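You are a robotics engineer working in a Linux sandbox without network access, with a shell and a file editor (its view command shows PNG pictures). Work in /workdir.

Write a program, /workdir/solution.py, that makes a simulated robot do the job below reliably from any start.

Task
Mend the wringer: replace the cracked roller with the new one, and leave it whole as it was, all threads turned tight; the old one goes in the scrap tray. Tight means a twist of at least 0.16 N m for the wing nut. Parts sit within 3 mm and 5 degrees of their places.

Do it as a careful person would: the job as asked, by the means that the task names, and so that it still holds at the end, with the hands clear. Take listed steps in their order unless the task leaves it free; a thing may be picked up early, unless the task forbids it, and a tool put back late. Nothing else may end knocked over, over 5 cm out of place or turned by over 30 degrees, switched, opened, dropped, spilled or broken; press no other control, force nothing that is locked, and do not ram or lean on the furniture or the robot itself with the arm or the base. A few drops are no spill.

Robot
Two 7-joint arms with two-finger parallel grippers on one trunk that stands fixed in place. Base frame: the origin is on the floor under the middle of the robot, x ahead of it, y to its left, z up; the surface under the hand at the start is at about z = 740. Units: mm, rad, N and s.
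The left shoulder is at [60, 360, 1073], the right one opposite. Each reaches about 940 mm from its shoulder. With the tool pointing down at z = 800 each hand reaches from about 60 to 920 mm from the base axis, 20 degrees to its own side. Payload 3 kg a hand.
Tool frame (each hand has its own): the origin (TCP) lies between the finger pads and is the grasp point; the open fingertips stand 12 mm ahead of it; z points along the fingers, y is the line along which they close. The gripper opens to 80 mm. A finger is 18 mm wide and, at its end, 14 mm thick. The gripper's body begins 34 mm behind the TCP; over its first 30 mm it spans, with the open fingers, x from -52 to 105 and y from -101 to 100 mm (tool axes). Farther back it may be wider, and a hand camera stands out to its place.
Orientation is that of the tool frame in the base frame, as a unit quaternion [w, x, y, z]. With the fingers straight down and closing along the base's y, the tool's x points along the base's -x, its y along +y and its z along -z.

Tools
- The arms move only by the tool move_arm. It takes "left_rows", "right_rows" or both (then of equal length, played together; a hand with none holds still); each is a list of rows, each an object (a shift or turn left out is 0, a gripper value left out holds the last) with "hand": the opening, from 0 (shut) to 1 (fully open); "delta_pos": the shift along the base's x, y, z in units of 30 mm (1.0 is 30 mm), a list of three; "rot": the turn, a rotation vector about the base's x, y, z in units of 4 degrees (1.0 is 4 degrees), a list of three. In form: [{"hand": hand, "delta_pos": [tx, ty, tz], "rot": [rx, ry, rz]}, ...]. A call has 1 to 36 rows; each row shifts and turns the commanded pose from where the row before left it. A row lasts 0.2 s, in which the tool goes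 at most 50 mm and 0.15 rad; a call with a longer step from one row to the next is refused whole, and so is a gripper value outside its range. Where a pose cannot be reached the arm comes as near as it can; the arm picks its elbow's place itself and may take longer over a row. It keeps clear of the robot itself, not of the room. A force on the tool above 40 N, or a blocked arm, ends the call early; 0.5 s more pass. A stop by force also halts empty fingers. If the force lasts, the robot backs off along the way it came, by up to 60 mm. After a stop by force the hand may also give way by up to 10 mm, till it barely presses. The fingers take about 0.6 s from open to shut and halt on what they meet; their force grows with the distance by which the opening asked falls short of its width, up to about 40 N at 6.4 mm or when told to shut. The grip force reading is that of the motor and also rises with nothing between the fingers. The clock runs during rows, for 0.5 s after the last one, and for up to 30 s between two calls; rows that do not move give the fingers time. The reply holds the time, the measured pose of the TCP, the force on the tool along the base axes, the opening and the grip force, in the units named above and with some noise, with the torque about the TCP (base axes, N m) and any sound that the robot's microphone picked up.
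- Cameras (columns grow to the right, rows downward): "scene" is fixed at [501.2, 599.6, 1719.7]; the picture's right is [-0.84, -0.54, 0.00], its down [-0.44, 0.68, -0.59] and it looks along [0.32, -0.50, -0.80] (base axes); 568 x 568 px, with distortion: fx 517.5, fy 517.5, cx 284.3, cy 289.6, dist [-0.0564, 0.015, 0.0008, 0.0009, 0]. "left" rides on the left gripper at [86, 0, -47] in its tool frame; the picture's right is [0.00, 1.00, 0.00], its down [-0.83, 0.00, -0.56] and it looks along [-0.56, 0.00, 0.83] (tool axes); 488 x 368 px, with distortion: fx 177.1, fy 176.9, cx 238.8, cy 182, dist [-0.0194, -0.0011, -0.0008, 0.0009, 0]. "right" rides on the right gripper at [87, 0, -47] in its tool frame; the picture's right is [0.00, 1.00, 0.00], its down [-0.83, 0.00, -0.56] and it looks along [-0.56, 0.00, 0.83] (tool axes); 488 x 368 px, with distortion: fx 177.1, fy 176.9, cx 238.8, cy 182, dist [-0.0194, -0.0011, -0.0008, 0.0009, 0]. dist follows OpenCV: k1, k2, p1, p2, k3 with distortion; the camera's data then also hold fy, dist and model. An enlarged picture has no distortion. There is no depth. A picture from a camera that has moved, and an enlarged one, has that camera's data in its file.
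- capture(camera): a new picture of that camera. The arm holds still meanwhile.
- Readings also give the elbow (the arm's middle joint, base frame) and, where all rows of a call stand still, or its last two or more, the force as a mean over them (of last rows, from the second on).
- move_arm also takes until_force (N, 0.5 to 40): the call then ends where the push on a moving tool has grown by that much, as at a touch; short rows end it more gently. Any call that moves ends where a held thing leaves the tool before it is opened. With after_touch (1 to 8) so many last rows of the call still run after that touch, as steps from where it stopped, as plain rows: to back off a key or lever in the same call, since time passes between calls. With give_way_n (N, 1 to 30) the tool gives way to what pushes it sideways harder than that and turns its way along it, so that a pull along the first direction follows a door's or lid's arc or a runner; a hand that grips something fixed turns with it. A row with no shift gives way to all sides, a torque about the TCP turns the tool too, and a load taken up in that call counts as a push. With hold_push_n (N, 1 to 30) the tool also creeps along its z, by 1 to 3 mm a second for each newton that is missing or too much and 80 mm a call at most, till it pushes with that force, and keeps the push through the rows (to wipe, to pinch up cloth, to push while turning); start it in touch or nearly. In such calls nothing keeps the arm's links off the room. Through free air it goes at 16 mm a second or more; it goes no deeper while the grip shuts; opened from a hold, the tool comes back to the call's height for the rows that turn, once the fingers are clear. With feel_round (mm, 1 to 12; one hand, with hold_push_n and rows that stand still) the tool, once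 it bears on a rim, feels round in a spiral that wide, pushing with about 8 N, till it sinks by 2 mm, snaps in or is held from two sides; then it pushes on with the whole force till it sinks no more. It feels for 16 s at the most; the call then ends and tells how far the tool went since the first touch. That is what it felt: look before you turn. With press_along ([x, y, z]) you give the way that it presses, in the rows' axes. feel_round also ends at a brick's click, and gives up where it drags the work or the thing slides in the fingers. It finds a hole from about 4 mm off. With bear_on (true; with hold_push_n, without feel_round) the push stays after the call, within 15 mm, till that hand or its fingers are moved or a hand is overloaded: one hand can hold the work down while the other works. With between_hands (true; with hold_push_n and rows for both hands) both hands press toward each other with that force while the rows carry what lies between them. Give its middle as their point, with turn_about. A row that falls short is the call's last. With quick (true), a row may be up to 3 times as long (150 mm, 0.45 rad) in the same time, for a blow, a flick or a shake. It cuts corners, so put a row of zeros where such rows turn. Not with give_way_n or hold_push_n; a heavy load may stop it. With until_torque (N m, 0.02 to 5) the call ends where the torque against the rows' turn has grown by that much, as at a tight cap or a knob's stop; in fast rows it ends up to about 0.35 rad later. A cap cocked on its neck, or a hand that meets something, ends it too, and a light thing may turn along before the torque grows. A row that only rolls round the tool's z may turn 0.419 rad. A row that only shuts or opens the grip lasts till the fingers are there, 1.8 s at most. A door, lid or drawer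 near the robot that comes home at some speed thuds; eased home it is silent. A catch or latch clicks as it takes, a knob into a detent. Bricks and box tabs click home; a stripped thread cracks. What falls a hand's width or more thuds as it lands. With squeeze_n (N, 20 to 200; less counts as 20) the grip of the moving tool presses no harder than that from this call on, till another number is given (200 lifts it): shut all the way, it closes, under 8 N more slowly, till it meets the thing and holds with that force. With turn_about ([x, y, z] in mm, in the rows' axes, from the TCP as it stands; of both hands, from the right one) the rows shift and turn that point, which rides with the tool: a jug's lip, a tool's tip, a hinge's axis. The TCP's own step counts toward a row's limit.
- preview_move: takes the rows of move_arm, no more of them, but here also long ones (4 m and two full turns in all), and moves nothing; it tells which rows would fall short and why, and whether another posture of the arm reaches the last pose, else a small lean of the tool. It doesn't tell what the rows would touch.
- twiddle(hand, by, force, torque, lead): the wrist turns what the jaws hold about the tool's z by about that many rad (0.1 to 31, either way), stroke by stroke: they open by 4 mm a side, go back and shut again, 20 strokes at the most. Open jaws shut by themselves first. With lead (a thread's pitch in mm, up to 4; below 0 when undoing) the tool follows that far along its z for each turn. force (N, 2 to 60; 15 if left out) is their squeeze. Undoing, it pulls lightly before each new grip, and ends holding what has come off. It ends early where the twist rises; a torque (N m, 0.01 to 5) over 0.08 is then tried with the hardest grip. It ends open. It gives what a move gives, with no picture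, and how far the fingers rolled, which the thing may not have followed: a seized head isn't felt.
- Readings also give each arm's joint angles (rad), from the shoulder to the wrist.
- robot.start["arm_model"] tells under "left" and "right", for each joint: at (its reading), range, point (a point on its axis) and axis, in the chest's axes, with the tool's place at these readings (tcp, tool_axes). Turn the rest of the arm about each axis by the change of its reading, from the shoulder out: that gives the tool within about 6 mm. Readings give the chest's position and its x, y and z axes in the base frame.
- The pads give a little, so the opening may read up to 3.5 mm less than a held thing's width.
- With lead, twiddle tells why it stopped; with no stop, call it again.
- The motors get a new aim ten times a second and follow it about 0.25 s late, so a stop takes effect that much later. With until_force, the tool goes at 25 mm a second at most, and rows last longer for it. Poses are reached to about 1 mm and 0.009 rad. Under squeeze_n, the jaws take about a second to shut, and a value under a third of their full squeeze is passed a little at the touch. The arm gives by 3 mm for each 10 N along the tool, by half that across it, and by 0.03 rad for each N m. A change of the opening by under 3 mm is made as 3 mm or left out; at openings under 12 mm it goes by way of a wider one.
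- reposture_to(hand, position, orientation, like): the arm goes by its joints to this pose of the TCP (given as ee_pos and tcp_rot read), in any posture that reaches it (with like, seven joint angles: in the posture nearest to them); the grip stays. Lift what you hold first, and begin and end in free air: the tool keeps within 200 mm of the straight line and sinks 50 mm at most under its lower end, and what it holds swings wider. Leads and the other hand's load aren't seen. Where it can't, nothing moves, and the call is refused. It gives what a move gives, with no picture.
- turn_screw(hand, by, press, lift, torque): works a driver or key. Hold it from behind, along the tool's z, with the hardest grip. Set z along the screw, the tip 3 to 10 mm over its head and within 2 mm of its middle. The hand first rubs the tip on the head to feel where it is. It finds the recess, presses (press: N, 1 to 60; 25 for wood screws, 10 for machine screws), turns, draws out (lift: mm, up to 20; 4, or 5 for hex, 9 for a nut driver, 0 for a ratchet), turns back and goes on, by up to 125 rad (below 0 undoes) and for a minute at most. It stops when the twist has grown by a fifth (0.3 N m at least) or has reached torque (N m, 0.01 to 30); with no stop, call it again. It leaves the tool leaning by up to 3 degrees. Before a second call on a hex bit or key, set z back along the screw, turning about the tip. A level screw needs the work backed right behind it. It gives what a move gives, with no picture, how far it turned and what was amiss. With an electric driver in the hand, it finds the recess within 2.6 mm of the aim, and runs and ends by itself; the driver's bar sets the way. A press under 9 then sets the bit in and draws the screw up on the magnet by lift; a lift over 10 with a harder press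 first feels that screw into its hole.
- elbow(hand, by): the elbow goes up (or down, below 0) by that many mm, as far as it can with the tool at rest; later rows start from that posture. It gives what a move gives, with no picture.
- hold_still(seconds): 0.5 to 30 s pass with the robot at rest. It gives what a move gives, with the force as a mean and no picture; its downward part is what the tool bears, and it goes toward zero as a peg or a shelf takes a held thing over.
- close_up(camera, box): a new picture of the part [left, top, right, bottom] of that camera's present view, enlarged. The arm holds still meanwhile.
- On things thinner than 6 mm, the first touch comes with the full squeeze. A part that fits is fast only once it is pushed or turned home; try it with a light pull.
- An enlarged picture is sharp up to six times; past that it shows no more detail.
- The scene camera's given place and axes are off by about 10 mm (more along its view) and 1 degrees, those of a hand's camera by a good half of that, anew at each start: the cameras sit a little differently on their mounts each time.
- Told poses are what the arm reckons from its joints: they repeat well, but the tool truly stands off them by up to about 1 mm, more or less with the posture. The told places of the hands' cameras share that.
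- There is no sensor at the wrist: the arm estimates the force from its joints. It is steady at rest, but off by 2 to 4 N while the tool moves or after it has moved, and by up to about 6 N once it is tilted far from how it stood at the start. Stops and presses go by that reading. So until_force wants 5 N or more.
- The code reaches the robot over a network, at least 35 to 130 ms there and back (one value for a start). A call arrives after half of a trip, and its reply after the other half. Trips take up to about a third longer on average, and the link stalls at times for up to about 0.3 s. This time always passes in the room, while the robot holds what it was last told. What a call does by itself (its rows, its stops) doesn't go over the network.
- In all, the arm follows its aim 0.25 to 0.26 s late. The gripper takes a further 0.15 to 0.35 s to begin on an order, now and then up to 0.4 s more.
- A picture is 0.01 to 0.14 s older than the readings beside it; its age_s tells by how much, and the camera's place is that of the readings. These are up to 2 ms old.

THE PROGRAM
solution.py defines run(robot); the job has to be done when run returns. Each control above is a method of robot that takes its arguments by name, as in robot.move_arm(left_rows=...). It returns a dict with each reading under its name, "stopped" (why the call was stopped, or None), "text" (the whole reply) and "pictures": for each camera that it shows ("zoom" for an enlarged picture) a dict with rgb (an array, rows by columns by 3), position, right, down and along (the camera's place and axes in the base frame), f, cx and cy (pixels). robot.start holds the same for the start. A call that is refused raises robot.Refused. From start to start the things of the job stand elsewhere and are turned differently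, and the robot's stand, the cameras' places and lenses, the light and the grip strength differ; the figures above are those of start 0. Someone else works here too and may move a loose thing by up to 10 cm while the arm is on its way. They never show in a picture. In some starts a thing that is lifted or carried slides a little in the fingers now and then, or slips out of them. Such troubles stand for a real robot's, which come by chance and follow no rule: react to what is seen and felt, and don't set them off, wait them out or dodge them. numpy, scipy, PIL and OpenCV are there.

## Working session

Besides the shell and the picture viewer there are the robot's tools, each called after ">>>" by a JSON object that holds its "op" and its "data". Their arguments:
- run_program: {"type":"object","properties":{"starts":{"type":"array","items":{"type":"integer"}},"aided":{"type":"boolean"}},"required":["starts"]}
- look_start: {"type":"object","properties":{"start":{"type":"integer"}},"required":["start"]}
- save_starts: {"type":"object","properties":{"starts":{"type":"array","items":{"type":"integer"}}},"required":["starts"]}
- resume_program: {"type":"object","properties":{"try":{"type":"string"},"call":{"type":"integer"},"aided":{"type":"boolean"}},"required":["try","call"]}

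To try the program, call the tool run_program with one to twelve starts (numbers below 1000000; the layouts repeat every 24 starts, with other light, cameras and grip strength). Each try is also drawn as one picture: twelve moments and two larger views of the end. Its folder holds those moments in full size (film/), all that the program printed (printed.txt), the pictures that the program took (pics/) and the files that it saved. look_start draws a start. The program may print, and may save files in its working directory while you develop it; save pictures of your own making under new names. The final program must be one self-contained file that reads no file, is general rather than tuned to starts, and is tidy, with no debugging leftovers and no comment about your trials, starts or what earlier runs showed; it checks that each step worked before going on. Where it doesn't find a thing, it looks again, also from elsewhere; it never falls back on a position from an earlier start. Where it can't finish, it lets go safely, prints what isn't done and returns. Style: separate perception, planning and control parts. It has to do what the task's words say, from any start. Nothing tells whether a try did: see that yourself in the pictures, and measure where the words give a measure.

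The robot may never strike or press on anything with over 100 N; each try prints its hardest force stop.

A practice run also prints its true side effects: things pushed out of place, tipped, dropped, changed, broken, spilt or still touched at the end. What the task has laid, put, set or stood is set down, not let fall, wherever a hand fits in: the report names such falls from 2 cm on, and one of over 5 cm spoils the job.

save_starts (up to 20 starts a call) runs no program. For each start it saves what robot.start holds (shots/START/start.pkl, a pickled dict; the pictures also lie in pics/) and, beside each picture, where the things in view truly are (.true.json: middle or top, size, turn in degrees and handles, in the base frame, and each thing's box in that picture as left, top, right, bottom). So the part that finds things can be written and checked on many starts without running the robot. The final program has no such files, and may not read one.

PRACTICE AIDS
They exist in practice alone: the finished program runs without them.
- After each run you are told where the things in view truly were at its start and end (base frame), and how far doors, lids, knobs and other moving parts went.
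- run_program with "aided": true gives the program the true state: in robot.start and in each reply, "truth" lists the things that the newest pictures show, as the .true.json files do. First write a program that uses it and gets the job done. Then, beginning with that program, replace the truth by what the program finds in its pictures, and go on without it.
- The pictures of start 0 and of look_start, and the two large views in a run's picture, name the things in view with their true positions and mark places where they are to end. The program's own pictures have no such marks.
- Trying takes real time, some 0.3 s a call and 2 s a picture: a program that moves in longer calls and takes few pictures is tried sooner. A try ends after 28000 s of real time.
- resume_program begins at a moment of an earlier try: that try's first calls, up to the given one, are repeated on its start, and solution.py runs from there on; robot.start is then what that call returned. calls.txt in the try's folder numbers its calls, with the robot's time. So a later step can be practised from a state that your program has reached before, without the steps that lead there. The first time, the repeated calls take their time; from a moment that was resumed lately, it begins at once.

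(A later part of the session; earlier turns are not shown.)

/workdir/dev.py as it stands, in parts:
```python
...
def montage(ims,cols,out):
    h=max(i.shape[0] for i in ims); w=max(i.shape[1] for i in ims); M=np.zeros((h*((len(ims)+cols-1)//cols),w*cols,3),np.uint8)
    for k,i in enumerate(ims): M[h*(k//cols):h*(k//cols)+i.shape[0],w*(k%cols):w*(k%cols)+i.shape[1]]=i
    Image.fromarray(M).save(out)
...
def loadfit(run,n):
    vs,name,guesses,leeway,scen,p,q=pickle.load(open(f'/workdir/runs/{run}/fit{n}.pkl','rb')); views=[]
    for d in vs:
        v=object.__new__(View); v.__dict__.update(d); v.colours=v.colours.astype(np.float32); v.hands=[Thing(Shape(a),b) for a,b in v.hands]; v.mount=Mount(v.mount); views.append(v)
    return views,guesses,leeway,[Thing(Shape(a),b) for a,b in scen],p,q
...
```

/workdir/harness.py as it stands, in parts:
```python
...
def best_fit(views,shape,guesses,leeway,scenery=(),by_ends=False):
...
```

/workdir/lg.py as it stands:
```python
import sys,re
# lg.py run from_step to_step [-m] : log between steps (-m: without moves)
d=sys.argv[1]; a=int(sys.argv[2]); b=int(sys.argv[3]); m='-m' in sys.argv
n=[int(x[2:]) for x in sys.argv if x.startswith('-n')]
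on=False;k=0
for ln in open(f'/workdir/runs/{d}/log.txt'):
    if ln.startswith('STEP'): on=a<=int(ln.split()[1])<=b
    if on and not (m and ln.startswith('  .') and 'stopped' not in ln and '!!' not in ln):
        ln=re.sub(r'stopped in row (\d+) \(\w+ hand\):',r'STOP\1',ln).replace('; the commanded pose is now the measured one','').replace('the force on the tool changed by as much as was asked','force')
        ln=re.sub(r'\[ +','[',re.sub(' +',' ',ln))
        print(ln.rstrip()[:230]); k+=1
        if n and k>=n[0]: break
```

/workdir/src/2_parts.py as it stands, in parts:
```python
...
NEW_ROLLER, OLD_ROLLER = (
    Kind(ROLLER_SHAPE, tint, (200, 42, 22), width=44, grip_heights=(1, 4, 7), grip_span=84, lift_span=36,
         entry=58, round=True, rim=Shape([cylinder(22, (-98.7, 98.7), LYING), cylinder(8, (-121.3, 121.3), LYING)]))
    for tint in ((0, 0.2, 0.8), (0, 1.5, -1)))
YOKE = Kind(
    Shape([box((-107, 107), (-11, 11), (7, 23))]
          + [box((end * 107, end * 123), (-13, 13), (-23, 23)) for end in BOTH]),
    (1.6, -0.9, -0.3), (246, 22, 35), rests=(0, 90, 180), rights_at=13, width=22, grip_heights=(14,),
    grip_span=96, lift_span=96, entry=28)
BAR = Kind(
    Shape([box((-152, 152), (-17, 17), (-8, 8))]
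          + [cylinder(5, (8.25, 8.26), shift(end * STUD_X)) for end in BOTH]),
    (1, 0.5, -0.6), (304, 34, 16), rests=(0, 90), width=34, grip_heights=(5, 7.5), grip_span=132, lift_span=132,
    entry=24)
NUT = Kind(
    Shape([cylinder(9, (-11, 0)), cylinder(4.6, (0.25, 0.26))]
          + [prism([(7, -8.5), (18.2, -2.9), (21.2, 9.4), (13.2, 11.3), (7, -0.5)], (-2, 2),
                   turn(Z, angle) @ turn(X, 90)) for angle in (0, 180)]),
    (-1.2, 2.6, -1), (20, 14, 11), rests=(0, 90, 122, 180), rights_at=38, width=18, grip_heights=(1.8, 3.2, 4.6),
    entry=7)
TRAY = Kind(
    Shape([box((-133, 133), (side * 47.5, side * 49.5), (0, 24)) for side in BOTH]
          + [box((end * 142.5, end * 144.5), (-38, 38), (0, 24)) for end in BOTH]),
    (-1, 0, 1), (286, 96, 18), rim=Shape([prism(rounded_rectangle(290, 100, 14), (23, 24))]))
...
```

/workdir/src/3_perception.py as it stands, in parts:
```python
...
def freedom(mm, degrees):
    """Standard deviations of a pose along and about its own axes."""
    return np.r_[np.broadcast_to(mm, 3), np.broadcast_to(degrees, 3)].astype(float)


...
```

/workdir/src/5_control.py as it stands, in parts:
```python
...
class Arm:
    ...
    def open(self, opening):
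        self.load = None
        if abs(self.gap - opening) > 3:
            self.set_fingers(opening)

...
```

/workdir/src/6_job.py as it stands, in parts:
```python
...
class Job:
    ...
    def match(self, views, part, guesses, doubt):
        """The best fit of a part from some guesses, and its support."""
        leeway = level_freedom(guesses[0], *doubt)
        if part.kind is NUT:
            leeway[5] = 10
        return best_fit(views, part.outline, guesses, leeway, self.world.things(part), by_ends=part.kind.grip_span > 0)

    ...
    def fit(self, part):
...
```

>>> {"op": "run_program", "data": {"starts": [201,202,203,204,205,206,207,208,209,210,211,212]}}

```text
start 201: the program ran to its end; ended at 1078 s after 552 calls; force stops 0; side effects: none; picture: runs/065_start201/film.png
truly, at the start (base frame, mm): new roller middle [711.0, 282.0, 770.0], turned 21.0 degrees; bearing yoke middle [720.0, -50.0, 875.0], turned -90.0 degrees; pressure bar middle [720.0, -50.0, 906.0], turned -90.0 degrees; wing nut middle [720.0, 84.0, 926.0], turned -90.0 degrees; wing nut middle [720.0, -184.0, 926.0], turned -90.0 degrees; cracked roller middle [720.0, -50.0, 844.0], turned -90.0 degrees; scrap top [837.0, -385.0, 744.0], turned -1.0 degrees; wringer crank middle [720.0, -68.0, 797.0], turned to 0.0 degrees (shut 0.0, open 360.0); scrap tray middle [837.0, -385.0, 752.0], turned -1.0 degrees
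truly, at the end (base frame, mm): new roller middle [721.0, -50.0, 844.0], turned 90.0 degrees; bearing yoke middle [720.0, -49.0, 875.0], turned -90.0 degrees; pressure bar middle [719.0, -49.0, 906.0], turned -90.0 degrees; wing nut middle [720.0, 84.0, 926.0], turned 25.0 degrees; wing nut middle [720.0, -184.0, 926.0], turned -50.0 degrees; cracked roller middle [838.0, -384.0, 766.0], turned -1.0 degrees; scrap top [838.0, -385.0, 744.0], turned -1.0 degrees; scrap tray middle [838.0, -385.0, 752.0], turned -1.0 degrees
truly, parts that move: wringer crank turns from 0 (shut) to 360 (open) degrees: 0 at the start, -0.4 to 0 on the way, -0.4 at the end
The wringer is mended.

start 202: the program ran to its end; ended at 1508 s after 820 calls; force stops 0; side effects: none; picture: runs/065_start202/film.png
truly, at the start (base frame, mm): new roller middle [696.0, 404.0, 762.0], turned 78.0 degrees; bearing yoke middle [770.0, 50.0, 875.0], turned -90.0 degrees; pressure bar middle [770.0, 50.0, 906.0], turned -90.0 degrees; wing nut middle [770.0, 184.0, 926.0], turned -90.0 degrees; wing nut middle [770.0, -84.0, 926.0], turned -90.0 degrees; cracked roller middle [770.0, 50.0, 844.0], turned -90.0 degrees; scrap top [820.0, -282.0, 744.0], turned -25.0 degrees
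truly, at the end (base frame, mm): new roller middle [696.0, 404.0, 762.0], turned 78.0 degrees; bearing yoke middle [784.0, 594.0, 763.0], turned -30.0 degrees; pressure bar middle [602.0, -18.0, 748.0], turned -90.0 degrees; wing nut middle [662.0, 185.0, 751.0], turned 150.0 degrees; wing nut middle [709.0, -574.0, 751.0], turned -30.0 degrees; cracked roller middle [661.0, -209.0, 762.0], turned 88.0 degrees; scrap top [945.0, -498.0, 744.0], turned 28.0 degrees
truly, parts that move: wringer crank turns from 0 (shut) to 360 (open) degrees: 0 at the start, -0.2 to 0 on the way, -0.2 at the end
Setback (put the cracked roller in the scrap tray): stopped in row 17 (right hand): the held thing left the tool; the commanded pose is now the measured one.
Setback (backing off): the cracked roller slipped out of the fingers.
Setback (put the cracked roller in the scrap tray): stopped in row 15 (right hand): the held thing left the tool; the commanded pose is now the measured one.
Setback (backing off): the cracked roller slipped out of the fingers.
Setback (put the cracked roller in the scrap tray): no room on the table for the cracked roller.
Setback (put the cracked roller in the scrap tray): no room on the table for the cracked roller.
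Setback (put the cracked roller in the scrap tray): no room on the table for the cracked roller.
Setback (put the cracked roller in the scrap tray): no room on the table for the cracked roller.
Setback (put the cracked roller in the scrap tray): no room on the table for the cracked roller.
Setback (put the cracked roller in the scrap tray): no room on the table for the cracked roller.
Setback (put the cracked roller in the scrap tray): no room on the table for the cracked roller.
Setback (put the cracked roller in the scrap tray): stopped in row 4 (right hand): the held thing left the tool; the commanded pose is now the measured one.
Setback (backing off): the cracked roller slipped out of the fingers.
Stopped: could not put the cracked roller in the scrap tray. Not done: put the cracked roller in the scrap tray; fit the new roller; fit the bearing yoke; fit the pressure bar; screw on the left wing

start 203: the program ran to its end; ended at 1020 s after 550 calls; force stops 0; side effects: none; picture: runs/065_start203/film.png
truly, at the start (base frame, mm): new roller middle [627.0, 331.0, 762.0], turned 107.0 degrees; bearing yoke middle [720.0, 0.0, 875.0], turned -90.0 degrees; pressure bar middle [720.0, 0.0, 906.0], turned -90.0 degrees; wing nut middle [720.0, 134.0, 926.0], turned -90.0 degrees; wing nut middle [720.0, -134.0, 926.0], turned -90.0 degrees; cracked roller middle [720.0, 0.0, 844.0], turned -90.0 degrees; scrap top [706.0, -369.0, 744.0], turned -2.0 degrees; scrap tray middle [706.0, -369.0, 752.0], turned -2.0 degrees; wringer crank middle [720.0, -18.0, 797.0], turned to 0.0 degrees (shut 0.0, open 360.0)
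truly, at the end (base frame, mm): new roller middle [720.0, 0.0, 844.0], turned 90.0 degrees; bearing yoke middle [721.0, -1.0, 875.0], turned -90.0 degrees; pressure bar middle [721.0, 1.0, 906.0], turned -90.0 degrees; wing nut middle [720.0, 134.0, 926.0], turned 26.0 degrees; wing nut middle [720.0, -134.0, 926.0], turned -48.0 degrees; cracked roller middle [706.0, -369.0, 766.0], turned 178.0 degrees; scrap top [706.0, -369.0, 744.0], turned -2.0 degrees; scrap tray middle [706.0, -369.0, 752.0], turned -2.0 degrees
truly, parts that move: wringer crank turns from 0 (shut) to 360 (open) degrees: 0 at the start, 0 to 0.3 on the way, 0.2 at the end
The wringer is mended.

start 204: the program ran to its end; ended at 1031 s after 563 calls; force stops 0; side effects: none; picture: runs/065_start204/film.png
truly, at the start (base frame, mm): new roller middle [850.0, 290.0, 770.0], turned -81.0 degrees; bearing yoke middle [770.0, 50.0, 875.0], turned -90.0 degrees; pressure bar middle [770.0, 50.0, 906.0], turned -90.0 degrees; wing nut middle [770.0, 184.0, 926.0], turned -90.0 degrees; wing nut middle [770.0, -84.0, 926.0], turned -90.0 degrees; cracked roller middle [770.0, 50.0, 844.0], turned -90.0 degrees; scrap top [853.0, -316.0, 744.0], turned -5.0 degrees
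truly, at the end (base frame, mm): new roller middle [770.0, 51.0, 844.0], turned -90.0 degrees; bearing yoke middle [771.0, 49.0, 874.0], turned -90.0 degrees; pressure bar middle [770.0, 50.0, 905.0], turned -90.0 degrees; wing nut middle [770.0, 184.0, 926.0], turned -3.0 degrees; wing nut middle [770.0, -84.0, 926.0], turned -15.0 degrees; cracked roller middle [851.0, -317.0, 766.0], turned -5.0 degrees; scrap top [853.0, -316.0, 744.0], turned -5.0 degrees
truly, parts that move: wringer crank turns from 0 (shut) to 360 (open) degrees: 0 at the start, 0 to 0 on the way, -0 at the end
The wringer is mended.

start 205: the program ran to its end; ended at 1011 s after 549 calls; force stops 1, the hardest at 40 N; side effects: none; picture: runs/065_start205/film.png
truly, at the start (base frame, mm): new roller middle [639.0, 444.0, 767.0], turned 134.0 degrees; bearing yoke middle [720.0, 100.0, 875.0], turned -90.0 degrees; pressure bar middle [720.0, 100.0, 906.0], turned -90.0 degrees; wing nut middle [720.0, 234.0, 926.0], turned -90.0 degrees; wing nut middle [720.0, -34.0, 926.0], turned -90.0 degrees; cracked roller middle [720.0, 100.0, 844.0], turned -90.0 degrees; scrap top [736.0, -223.0, 744.0], turned -14.0 degrees
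truly, at the end (base frame, mm): new roller middle [721.0, 100.0, 844.0], turned 90.0 degrees; bearing yoke middle [720.0, 99.0, 875.0], turned -90.0 degrees; pressure bar middle [719.0, 100.0, 906.0], turned -90.0 degrees; wing nut middle [720.0, 234.0, 926.0], turned 42.0 degrees; wing nut middle [720.0, -34.0, 926.0], turned -11.0 degrees; cracked roller middle [736.0, -225.0, 766.0], turned 165.0 degrees; scrap top [736.0, -223.0, 744.0], turned -14.0 degrees; scrap tray middle [736.0, -223.0, 752.0], turned -14.0 degrees
truly, parts that move: wringer crank turns from 0 (shut) to 360 (open) degrees: 0 at the start, -0.1 to 0.3 on the way, 0.3 at the end
The wringer is mended.

start 206: the program ran to its end; ended at 1082 s after 604 calls; force stops 0; side effects: none; picture: runs/065_start206/film.png
truly, at the start (base frame, mm): new roller middle [638.0, 41.0, 762.0], turned 97.0 degrees; bearing yoke middle [720.0, -100.0, 875.0], turned -90.0 degrees; pressure bar middle [720.0, -100.0, 906.0], turned -90.0 degrees; wing nut middle [720.0, 34.0, 926.0], turned -90.0 degrees; wing nut middle [720.0, -234.0, 926.0], turned -90.0 degrees; cracked roller middle [720.0, -100.0, 844.0], turned -90.0 degrees; scrap top [688.0, -405.0, 744.0], turned -16.0 degrees
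truly, at the end (base frame, mm): new roller middle [719.0, -101.0, 844.0], turned 90.0 degrees; bearing yoke middle [721.0, -99.0, 875.0], turned -90.0 degrees; pressure bar middle [720.0, -100.0, 906.0], turned -90.0 degrees; wing nut middle [720.0, 34.0, 926.0], turned 32.0 degrees; wing nut middle [720.0, -234.0, 926.0], turned 128.0 degrees; cracked roller middle [688.0, -408.0, 766.0], turned 163.0 degrees; scrap top [688.0, -405.0, 744.0], turned -16.0 degrees; scrap tray middle [688.0, -405.0, 752.0], turned -16.0 degrees; wringer crank middle [720.0, -118.0, 797.0], turned to 0.1 degrees (shut 0.0, open 360.0)
truly, parts that move: wringer crank turns from 0 (shut) to 360 (open) degrees: 0 at the start, 0 to 0.1 on the way, 0.1 at the end
Setback (fit the bearing yoke): the bearing yoke slipped out of the fingers.
The wringer is mended.

start 207: the program ran to its end; ended at 1040 s after 547 calls; force stops 0; side effects: none; picture: runs/065_start207/film.png
truly, at the start (base frame, mm): new roller middle [629.0, 483.0, 762.0], turned 73.0 degrees; bearing yoke middle [720.0, 50.0, 875.0], turned -90.0 degrees; pressure bar middle [720.0, 50.0, 906.0], turned -90.0 degrees; wing nut middle [720.0, 184.0, 926.0], turned -90.0 degrees; wing nut middle [720.0, -84.0, 926.0], turned -90.0 degrees; cracked roller middle [720.0, 50.0, 844.0], turned -90.0 degrees; scrap top [841.0, -309.0, 744.0], turned -17.0 degrees
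truly, at the end (base frame, mm): new roller middle [720.0, 49.0, 844.0], turned 90.0 degrees; bearing yoke middle [719.0, 51.0, 875.0], turned -90.0 degrees; pressure bar middle [721.0, 50.0, 906.0], turned -90.0 degrees; wing nut middle [720.0, 184.0, 926.0], turned 37.0 degrees; wing nut middle [720.0, -84.0, 926.0], turned -14.0 degrees; cracked roller middle [841.0, -307.0, 766.0], turned -16.0 degrees; scrap top [841.0, -309.0, 744.0], turned -17.0 degrees
truly, parts that move: wringer crank turns from 0 (shut) to 360 (open) degrees: 0 at the start, -0.4 to 0.3 on the way, -0.4 at the end
The wringer is mended.

start 208: the program ran to its end; ended at 1072 s after 576 calls; force stops 0; side effects: none; picture: runs/065_start208/film.png
truly, at the start (base frame, mm): new roller middle [725.0, 363.0, 769.0], turned 81.0 degrees; bearing yoke middle [720.0, -50.0, 875.0], turned -90.0 degrees; pressure bar middle [720.0, -50.0, 906.0], turned -90.0 degrees; wing nut middle [720.0, 84.0, 926.0], turned -90.0 degrees; wing nut middle [720.0, -184.0, 926.0], turned -90.0 degrees; cracked roller middle [720.0, -50.0, 844.0], turned -90.0 degrees; scrap top [771.0, -373.0, 744.0], turned 24.0 degrees
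truly, at the end (base frame, mm): new roller middle [720.0, -49.0, 844.0], turned -90.0 degrees; bearing yoke middle [720.0, -50.0, 874.0], turned -90.0 degrees; pressure bar middle [720.0, -49.0, 905.0], turned -90.0 degrees; wing nut middle [720.0, 84.0, 926.0], turned 36.0 degrees; wing nut middle [720.0, -184.0, 926.0], turned -21.0 degrees; cracked roller middle [769.0, -373.0, 766.0], turned -156.0 degrees; scrap top [771.0, -373.0, 744.0], turned 24.0 degrees; scrap tray middle [771.0, -373.0, 752.0], turned 24.0 degrees
truly, parts that move: wringer crank turns from 0 (shut) to 360 (open) degrees: 0 at the start, 0 to 0 on the way, 0 at the end
Setback (fit the pressure bar): the fingers missed the pressure bar.
The wringer is mended.

start 209: the program ran to its end; ended at 1316 s after 701 calls; force stops 0; side effects: none; picture: runs/065_start209/film.png
truly, at the start (base frame, mm): new roller middle [670.0, 128.0, 762.0], turned -7.0 degrees; bearing yoke middle [720.0, -100.0, 875.0], turned -90.0 degrees; pressure bar middle [720.0, -100.0, 906.0], turned -90.0 degrees; wing nut middle [720.0, 34.0, 926.0], turned -90.0 degrees; wing nut middle [720.0, -234.0, 926.0], turned -90.0 degrees; cracked roller middle [720.0, -100.0, 844.0], turned -90.0 degrees; scrap top [712.0, -394.0, 744.0], turned 8.0 degrees
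truly, at the end (base frame, mm): new roller middle [721.0, -100.0, 844.0], turned -90.0 degrees; bearing yoke middle [720.0, -100.0, 875.0], turned -90.0 degrees; pressure bar middle [720.0, -100.0, 906.0], turned -90.0 degrees; wing nut middle [720.0, 34.0, 926.0], turned 26.0 degrees; wing nut middle [720.0, -234.0, 926.0], turned 154.0 degrees; cracked roller middle [712.0, -396.0, 766.0], turned 9.0 degrees; scrap top [713.0, -394.0, 744.0], turned 8.0 degrees; scrap tray middle [713.0, -394.0, 752.0], turned 8.0 degrees; wringer crank middle [720.0, -118.0, 797.0], turned to -0.0 degrees (shut 0.0, open 360.0)
truly, parts that move: wringer crank turns from 0 (shut) to 360 (open) degrees: 0 at the start, -0.1 to 0 on the way, -0 at the end
Setback (screw on the left wing nut): the left wing nut slipped out of the fingers.
Setback (screw on the left wing nut): stopped in row 13 (left hand): the held thing left the tool; the commanded pose is now the measured one.
Setback (screw on the right wing nut): the right wing nut slipped out of the fingers.
Setback (screw on the right wing nut): stopped in row 13 (right hand): the held thing left the tool; the commanded pose is now the measured one.
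The wringer is mended.

start 210: the program ran to its end; ended at 924 s after 536 calls; force stops 0; side effects: none; picture: runs/065_start210/film.png
truly, at the start (base frame, mm): new roller middle [574.0, 314.0, 762.0], turned 87.0 degrees; bearing yoke middle [720.0, -50.0, 875.0], turned -90.0 degrees; pressure bar middle [720.0, -50.0, 906.0], turned -90.0 degrees; wing nut middle [720.0, 84.0, 926.0], turned -90.0 degrees; wing nut middle [720.0, -184.0, 926.0], turned -90.0 degrees; cracked roller middle [720.0, -50.0, 844.0], turned -90.0 degrees; scrap top [795.0, -366.0, 744.0], turned -5.0 degrees
truly, at the end (base frame, mm): new roller middle [720.0, -49.0, 844.0], turned 90.0 degrees; bearing yoke middle [720.0, -49.0, 875.0], turned 90.0 degrees; pressure bar middle [719.0, -49.0, 906.0], turned -90.0 degrees; wing nut middle [744.0, 132.0, 749.0], turned -147.0 degrees; wing nut middle [613.0, -233.0, 751.0], turned -1.0 degrees; cracked roller middle [798.0, -365.0, 766.0], turned 175.0 degrees; scrap top [795.0, -366.0, 744.0], turned -5.0 degrees; scrap tray middle [795.0, -366.0, 752.0], turned -5.0 degrees
truly, parts that move: wringer crank turns from 0 (shut) to 360 (open) degrees: 0 at the start, 0 to 0 on the way, 0 at the end
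Setback (take off the left wing nut): the left wing nut slipped out of the fingers.
Setback (take off the pressure bar): the pressure bar slipped out of the fingers.
Setback (take off the bearing yoke): the bearing yoke slipped out of the fingers.
Setback (fit the bearing yoke): the bearing yoke slipped out of the fingers.
TRACE make_room ['left wing nut']
Setback (screw on the left wing nut): no hand can take the left wing nut as it lies.
TRACE make_room ['left wing nut']
Setback (screw on the left wing nut): no hand can take the left wing nut as it lies.
TRACE make_room ['left wing nut']
Setback (screw on the left wing nut): no hand can take the left wing nut as it lies.
TRACE make_room ['left wing nut']
Setback (screw on the left wing nut): no hand can take the left wing nut as it lies.
TRACE make_room ['left wing nut']
Setback (screw on the left wing nut): no hand can take the left wing nut as it lies.
TRACE make_room ['left wing nut']
Setback (screw on the left wing nut): no hand can take the left wing nut as it lies.
TRACE make_room ['left wing nut']
Setback (screw on the left wing nut): no hand can take the left wing nut as it lies.
TRACE make_room ['left wing nut']
Setback (screw on the left wing nut): no hand can take the left wing nut as it lies.
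TRACE make_room ['left wing nut']
Setback (screw on the left wing nut): no hand can take the left wing nut as it lies.
TRACE make_room ['left wing nut']
Setback (screw on the left wing nut): no hand can take the left wing nut as it lies.
Stopped: could not screw on the left wing nut. Not done: screw on the left wing nut; screw on the right wing nut; tighten the left wing nut; tighten the right wing nut; tighten the left wing nut; chec

start 211: the program ran to its end; ended at 116 s after 92 calls; force stops 0; side effects: none; picture: runs/065_start211/film.png
truly, at the start (base frame, mm): new roller middle [705.0, 256.0, 768.0], turned 165.0 degrees; bearing yoke middle [770.0, -50.0, 875.0], turned -90.0 degrees; pressure bar middle [770.0, -50.0, 906.0], turned -90.0 degrees; wing nut middle [770.0, 84.0, 926.0], turned -90.0 degrees; wing nut middle [770.0, -184.0, 926.0], turned -90.0 degrees; cracked roller middle [770.0, -50.0, 844.0], turned -90.0 degrees; scrap top [773.0, -372.0, 744.0], turned -11.0 degrees
truly, at the end (base frame, mm): new roller middle [705.0, 256.0, 768.0], turned 165.0 degrees; bearing yoke middle [770.0, -50.0, 875.0], turned -90.0 degrees; pressure bar middle [770.0, -50.0, 906.0], turned -90.0 degrees; wing nut middle [770.0, 84.0, 926.0], turned -90.0 degrees; wing nut middle [770.0, -184.0, 926.0], turned -90.0 degrees; cracked roller middle [770.0, -50.0, 844.0], turned -90.0 degrees; scrap top [773.0, -372.0, 744.0], turned -11.0 degrees; scrap tray middle [773.0, -372.0, 752.0], turned -11.0 degrees
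truly, parts that move: wringer crank turns from 0 (shut) to 360 (open) degrees: 0 at the start, 0 to 0 on the way, 0 at the end
Stopped: the new roller is nowhere in sight. Not done: find the wringer; take off the left wing nut; take off the right wing nut; take off the pressure bar; take off the bearing yoke; put the cracked

start 212: the program ran to its end; ended at 1069 s after 564 calls; force stops 0; side effects: none; picture: runs/065_start212/film.png
truly, at the start (base frame, mm): new roller middle [636.0, 220.0, 767.0], turned -30.0 degrees; bearing yoke middle [720.0, -100.0, 875.0], turned -90.0 degrees; pressure bar middle [720.0, -100.0, 906.0], turned -90.0 degrees; wing nut middle [720.0, 34.0, 926.0], turned -90.0 degrees; wing nut middle [720.0, -234.0, 926.0], turned -90.0 degrees; cracked roller middle [720.0, -100.0, 844.0], turned -90.0 degrees; scrap top [694.0, -395.0, 744.0], turned -16.0 degrees; wringer crank middle [720.0, -118.0, 797.0], turned to 0.0 degrees (shut 0.0, open 360.0); scrap tray middle [694.0, -395.0, 752.0], turned -16.0 degrees
truly, at the end (base frame, mm): new roller middle [720.0, -100.0, 844.0], turned -90.0 degrees; bearing yoke middle [720.0, -99.0, 874.0], turned -90.0 degrees; pressure bar middle [721.0, -99.0, 905.0], turned -90.0 degrees; wing nut middle [720.0, 34.0, 926.0], turned 23.0 degrees; wing nut middle [720.0, -234.0, 926.0], turned 77.0 degrees; cracked roller middle [695.0, -394.0, 766.0], turned 164.0 degrees; scrap top [694.0, -395.0, 744.0], turned -16.0 degrees; scrap tray middle [694.0, -395.0, 752.0], turned -16.0 degrees; wringer crank middle [720.0, -118.0, 797.0], turned to -0.1 degrees (shut 0.0, open 360.0)
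truly, parts that move: wringer crank turns from 0 (shut) to 360 (open) degrees: 0 at the start, -0.2 to 0 on the way, -0.1 at the end
The wringer is mended.
```

```bash
cd /workdir && python3 lg.py 065_start211 0 0 -m | grep -v 'wringer q' | cut -c1-150 | head -60; python3 - <<'E'
from dev import *
fs=sorted(glob.glob('runs/065_start211/fit*.jpg'),key=lambda f:int(f.split('fit')[-1][:-4])); print([f.split('fit')[-1] for f in fs])
E
```

```text
STEP 0 find the wringer call 0 t=0.0
 preview ['stopped', 'every row is in reach', 'pictures'] every row is in reach
CAL q=0.83 [770.6 -50.5 739.8|89.9 p-0.1 r-0.2] [-2.35, 3.8, 1.64, -0.9, -0.09, -0.24]
CAL q=0.92 [771.1 -51.4 740.0|90.0 p0.0 r-0.0] [-1.32, 4.55, -0.03, 0.53, 0.75, -0.47]
 fit15 fit_spotted roller q=0.72 [705.5 255.6 762.3|164.1 p-3.0 r0.1] from [714.2 249.4 761.9|158.8 p0.0 r0.0] n1 0.1s
 fit16 fit_spotted roller q=0.33 [727.2 -356.4 761.6|146.0 p-1.6 r-0.0] from [726.3 -365.2 761.9|144.4 p0.0 r0.0] n3 0.2s
 fit17 fit_spotted roller q=0.66 [717.3 249.8 762.0|162.7 p1.0 r0.0] from [726.2 244.7 761.9|151.6 p0.0 r0.0] n1 0.1s
 fit18 fit_spotted roller q=0.74 [731.7 -110.7 761.9|91.1 p0.0 r-0.0] from [731.4 -364.5 761.9|7.2 p0.0 r0.0] n3 0.2s
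 fit20 fit_spotted tray q=0.90 [769.6 -370.1 739.8|169.4 p-0.1 r0.0] from [779.3 -372.2 739.9|173.1 p0.0 r0.0] n3 0.2s
 fit21 fit_spotted tray q=0.39 [791.2 395.9 738.4|0.2 p-2.7 r-0.0] from [799.2 405.7 739.9|11.5 p0.0 r0.0] n1 0.1s
 fit22 fit_spotted tray q=0.96 [774.3 -371.9 738.2|169.3 p0.5 r0.6] from [780.4 -371.5 739.9|173.1 p0.0 r0.0] n3 0.2s
 fit23 fit_spotted rack q=0.82 [810.0 268.8 739.6|-0.3 p0.2 r-0.1] from [812.2 267.4 739.9|0.0 p0.0 r0.0] n1 0.1s
 fit24 fit_spotted rack q=0.51 [636.0 -475.5 739.7|89.0 p-0.7 r-0.3] from [648.3 -491.2 739.9|80.0 p0.0 r0.0] n3 0.2s
 fit25 fit_spotted rack q=0.71 [809.2 267.8 739.8|-0.1 p0.3 r-0.4] from [816.2 266.7 739.9|0.0 p0.0 r0.0] n2 0.1s
 fit26 fit_spotted rack q=0.53 [636.4 -482.8 740.0|-0.3 p0.3 r-0.3] from [649.4 -490.5 739.9|0.0 p0.0 r0.0] n3 0.2s
 fit27 sightings roller q=0.82 [703.2 255.5 770.8|164.8 p-3.1 r0.9] from [710.8 251.1 761.9|158.8 p0.0 r0.0] n1 0.1s
 fit28 sightings roller q=0.17 [597.7 269.0 760.2|-0.0 p-0.2 r0.1] from [602.8 267.1 761.9|7.2 p0.0 r0.0] n1 0.1s
 fit29 <genexpr> roller q=0.76 [704.5 256.0 769.4|164.8 p-3.3 r6.2] from [703.2 255.5 770.8|164.8 p-3.1 r0.9] n1 0.2s
 fit30 sightings roller q=0.14 [730.8 -365.4 761.5|8.0 p-0.4 r-0.0] from [730.8 -364.9 761.9|7.2 p0.0 r0.0] n1 0.1s
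 fit31 sightings roller q=0.18 [782.7 -379.3 761.6|144.7 p-1.1 r-0.2] from [778.8 -376.9 761.9|144.4 p0.0 r0.0] n1 0.1s
 fit32 sightings roller q=0.17 [699.3 279.0 760.0|151.1 p-1.8 r-0.5] from [690.8 293.1 761.9|144.4 p0.0 r0.0] n1 0.1s
 fit33 sightings roller q=0.41 [728.6 -345.1 760.1|-9.9 p2.4 r0.3] from [738.8 -342.9 761.9|0.0 p0.0 r0.0] n1 0.1s
 fit34 sightings roller q=0.09 [718.5 -394.2 759.4|84.9 p0.7 r0.1] from [734.8 -410.9 761.9|86.6 p0.0 r0.0] n1 0.1s
 fit35 sightings roller q=0.20 [799.5 294.3 762.6|92.9 p-0.3 r0.0] from [798.8 293.1 761.9|93.9 p0.0 r0.0] n1 0.1s
 fit36 sightings roller q=0.87 [705.6 257.6 771.6|164.2 p-2.4 r0.7] from [710.8 247.1 761.9|158.8 p0.0 r0.0] n1 0.1s
 fit37 sightings roller q=0.53 [646.3 275.1 769.9|164.2 p-2.4 r0.2] from [646.8 267.1 761.9|144.4 p0.0 r0.0] n1 0.1s
 fit38 sightings roller q=0.27 [832.2 327.7 761.8|1.1 p4.3 r-0.0] from [834.8 315.1 761.9|7.2 p0.0 r0.0] n1 0.1s
 fit39 <genexpr> roller q=0.64 [704.2 255.5 768.3|164.8 p-3.5 r3.5] from [705.6 257.6 771.6|164.2 p-2.4 r0.7] n1 0.1s
 fit40 sightings roller q=0.18 [730.3 -361.3 761.8|7.3 p0.2 r0.0] from [730.8 -360.9 761.9|7.2 p0.0 r0.0] n1 0.1s
 fit41 sightings roller q=0.16 [790.6 -377.0 761.8|7.1 p-0.7 r0.0] from [790.8 -376.9 761.9|7.2 p0.0 r0.0] n1 0.1s
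 fit42 sightings roller q=0.62 [741.1 -109.3 763.1|91.1 p2.5 r0.0] from [730.8 -112.9 761.9|93.9 p0.0 r0.0] n1 0.1s
 fit43 sightings roller q=0.11 [803.7 -416.8 761.9|36.0 p0.1 r-0.0] from [802.8 -416.9 761.9|36.1 p0.0 r0.0] n1 0.1s
 fit44 sightings roller q=0.31 [740.4 305.3 763.3|98.8 p-0.9 r0.1] from [738.8 289.1 761.9|101.1 p0.0 r0.0] n1 0.1s
 fit45 sightings roller q=0.19 [707.7 296.5 761.9|130.7 p0.0 r0.0] from [706.8 297.1 761.9|129.9 p0.0 r0.0] n1 0.1s
 fit46 sightings roller q=0.27 [598.4 292.4 763.6|86.9 p1.8 r-0.7] from [622.8 273.1 761.9|86.6 p0.0 r0.0] n1 0.1s
Stopped: the new roller is nowhere in sight. Not done: find the wringer; take off the left wing nut; take off the right wing nut; take off the pressur
['27.jpg', '28.jpg', '29.jpg', '30.jpg', '31.jpg', '32.jpg', '33.jpg', '34.jpg', '35.jpg', '36.jpg', '37.jpg', '38.jpg', '39.jpg', '40.jpg', '41.jpg', '42.jpg', '43.jpg', '44.jpg', '45.jpg', '46.jpg']
```

```bash
cd /workdir && python3 - <<'E'
from dev import *
ims=[np.array(Image.open(f'runs/065_start211/fit{n}.jpg')) for n in (29,39)]
montage(ims,1,'/tmp/m.png')
E
```

```text
(no output)
```

View /tmp/m.png

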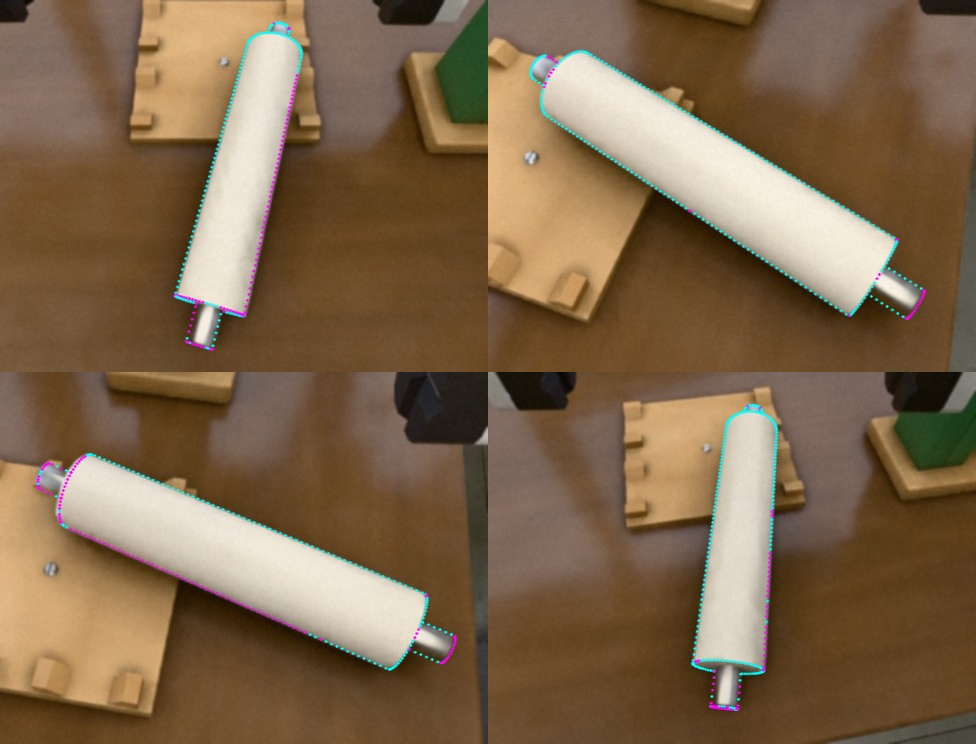

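```bash
cd /workdir && grep -h '^CAL' runs/0{5[139],65}_*/log.txt | cut -d' ' -f2 | sort | uniq -c | tr '\n' ' '; echo; grep 'calibrate wringer' runs/065_start211/log.txt | cut -c1-90; cat > t11.py <<'E'
from dev import *
import re
K={'roller':NEW_ROLLER,'yoke':YOKE,'bar':BAR,'nut':NUT,'tray':TRAY}
for f in sorted(glob.glob('runs/0[4-6]*/log.txt')):
    run=f.split('/')[1]
    if int(run[:3])<44: continue
    for ln in open(f):
        m=re.match(r'  fit(\d+) <genexpr> (\w+) q=([\d.]+) (\[.*?\])',ln)
        if not m or not 0.35<float(m[3])<(0.8 if m[2]!='nut' else 0.7): continue
        try: views,g,lee,scen,p,q=loadfit(run,int(m[1]))
        except Exception as e: continue
        if len(views)<2: continue
        k=K[m[2]]; sh=k.rim or k.shape
        qs=[best_fit([v],sh,[p],freedom(1,0.3),scen,k.grip_span>0)[1] for v in views]
        print(run,m[1],m[2],m[3],m[4],np.round(qs,2))
E
python3 t11.py
```

```text
      1 q=0.77       2 q=0.78       2 q=0.79       1 q=0.80       3 q=0.81       2 q=0.82       6 q=0.83       7 q=0.84       8 q=0.85      13 q=0.86      21 q=0.87       9 q=0.88       9 q=0.89       8 q=0.90       1 q=0.91       3 q=0.92 
  fit3 calibrate wringer q=0.89 [761.8 -56.2 738.2|90.0 p-0.4 r0.7] from [773.4 -56.1 740.
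  fit4 calibrate wringer q=0.85 [763.4 -47.6 734.9|89.9 p0.1 r0.6] from [773.4 -56.1 740.0
  fit5 calibrate wringer q=0.83 [762.8 -43.7 737.2|89.8 p0.6 r0.6] from [773.4 -56.1 740.0
  fit6 calibrate wringer q=0.86 [773.4 -43.9 732.8|89.9 p0.7 r-0.4] from [773.4 -56.1 740.
  fit7 calibrate wringer q=0.85 [781.5 -50.4 740.4|89.8 p0.1 r-1.3] from [773.4 -56.1 740.
  fit8 calibrate wringer q=0.84 [779.8 -52.6 738.9|89.7 p-0.1 r-1.0] from [773.4 -56.1 740
  fit9 calibrate wringer q=0.93 [770.2 -51.4 737.1|89.2 p-0.4 r-0.0] from [770.6 -50.5 739
  fit10 calibrate wringer q=0.90 [770.7 -53.2 738.1|89.2 p0.0 r-0.7] from [770.6 -50.5 739
  fit11 calibrate wringer q=0.94 [772.4 -53.4 738.5|89.3 p0.0 r-0.7] from [770.6 -50.5 739
  fit12 calibrate wringer q=0.90 [774.8 -50.9 738.5|89.1 p0.6 r-0.2] from [770.6 -50.5 739
  fit13 calibrate wringer q=0.96 [774.4 -50.9 739.2|89.2 p0.7 r-0.2] from [770.6 -50.5 739
  fit14 calibrate wringer q=0.95 [773.3 -49.3 738.6|89.1 p0.4 r0.5] from [770.6 -50.5 739.
044_start115 52 tray 0.47 [772.4 -370.6 739.4|-11.2 p0.0 r0.4] [0.28 0.9 ]
044_start115 61 tray 0.51 [513.6 242.8 735.7|90.3 p-5.4 r-2.8] [0.75 0.4 ]
044_start115 62 tray 0.60 [669.4 -88.8 733.1|90.2 p0.2 r6.0] [0.6  0.77]
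044_start115 64 tray 0.45 [839.2 -384.7 737.2|168.8 p-0.0 r1.9] [0.44 0.5 ]
044_start119 52 tray 0.43 [706.4 -491.9 738.3|-3.3 p-3.0 r-4.4] [0.59 0.13]
044_start119 53 tray 0.40 [884.8 -406.1 738.9|175.3 p4.0 r-4.5] [0.31 0.6 ]
044_start119 57 tray 0.47 [846.5 -404.5 737.5|-1.4 p0.0 r-2.2] [0.39 0.79]
044_start119 62 tray 0.67 [450.9 257.4 734.8|90.0 p-0.0 r-7.3] [0.73 0.62]
044_start119 67 tray 0.72 [791.4 -403.7 738.0|-1.4 p0.1 r2.6] [0.67 1.  ]
044_start119 72 tray 0.48 [829.0 133.2 731.4|92.0 p2.5 r10.1] [0.65 0.03]
044_start119 79 tray 0.50 [791.4 -403.8 737.4|-1.2 p0.0 r1.6] [0.37 0.86]
044_start119 83 tray 0.49 [844.0 -404.5 737.6|-1.4 p0.1 r-2.3] [0.42 0.69]
044_start119 92 tray 0.74 [787.4 -404.6 739.7|-1.4 p0.0 r1.2] [0.7  0.97]
046_start109 30 nut 0.39 [747.2 -263.8 740.2|112.8 p-10.2 r55.7] [0.69 0.23]
048_start134 73 yoke 0.46 [695.4 -104.9 892.2|90.2 p0.1 r-8.3] [0.58 0.42]
048_start140 56 tray 0.70 [454.2 195.0 745.1|89.9 p-0.1 r-8.8] [0.71 0.68]
048_start140 80 tray 0.54 [465.3 89.9 739.5|90.1 p-5.8 r-7.4] [0.63 0.39]
048_start140 81 tray 0.68 [459.7 356.6 716.4|90.1 p-0.8 r1.5] [0.76 0.67]
049_start140 31 roller 0.62 [615.5 230.8 768.4|149.8 p-2.7 r-6.5] [0.39 0.45]
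051_start159 91 bar 0.53 [723.8 49.3 906.4|89.8 p-0.1 r1.1] [1.   0.46]
051_start159 92 bar 0.76 [573.0 52.8 748.7|89.0 p-0.7 r-1.1] [0.77 0.74]
051_start164 31 roller 0.69 [635.4 220.0 767.6|149.9 p-2.9 r2.7] [0.9  0.92]
059_start180 45 bar 0.50 [772.1 53.1 908.1|90.0 p-0.1 r-14.4] [0.51 0.54]
059_start180 74 bar 0.64 [754.6 43.6 909.2|89.9 p-0.2 r-8.0] [0.51 0.6 ]
059_start180 91 bar 0.65 [755.2 48.1 904.5|89.9 p-0.1 r-8.9] [0.99 0.51]
059_start181 76 yoke 0.45 [628.5 109.3 760.8|-88.5 p-2.5 r-0.6] [0.68 0.35]
059_start181 77 yoke 0.50 [699.8 -244.6 750.1|-13.1 p3.2 r84.3] [0.63 0.42]
060_start180 25 bar 0.50 [752.6 47.4 930.6|89.4 p-1.3 r-4.7] [0.7  0.44]
065_start202 76 tray 0.44 [909.9 -176.7 736.9|171.7 p-1.0 r1.7] [0.67 0.1 ]
065_start202 78 tray 0.67 [929.7 -443.2 734.1|29.9 p0.5 r-2.6] [0.72 0.79]
065_start202 83 tray 0.56 [510.0 228.3 721.1|89.6 p0.0 r0.5] [0.61 0.43]
065_start202 84 tray 0.43 [853.2 675.5 727.2|0.1 p-0.1 r-12.6] [0.62 0.33]
065_start202 92 tray 0.41 [513.5 109.4 734.1|90.0 p-1.7 r-2.3] [0.71 0.11]
065_start210 121 yoke 0.53 [771.4 -387.7 752.2|-4.8 p0.6 r89.1] [0.56 0.38]
065_start211 29 roller 0.76 [704.5 256.0 769.4|164.8 p-3.3 r6.2] [0.86 0.94]
065_start211 39 roller 0.64 [704.2 255.5 768.3|164.8 p-3.5 r3.5] [0.89 0.8 ]
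```

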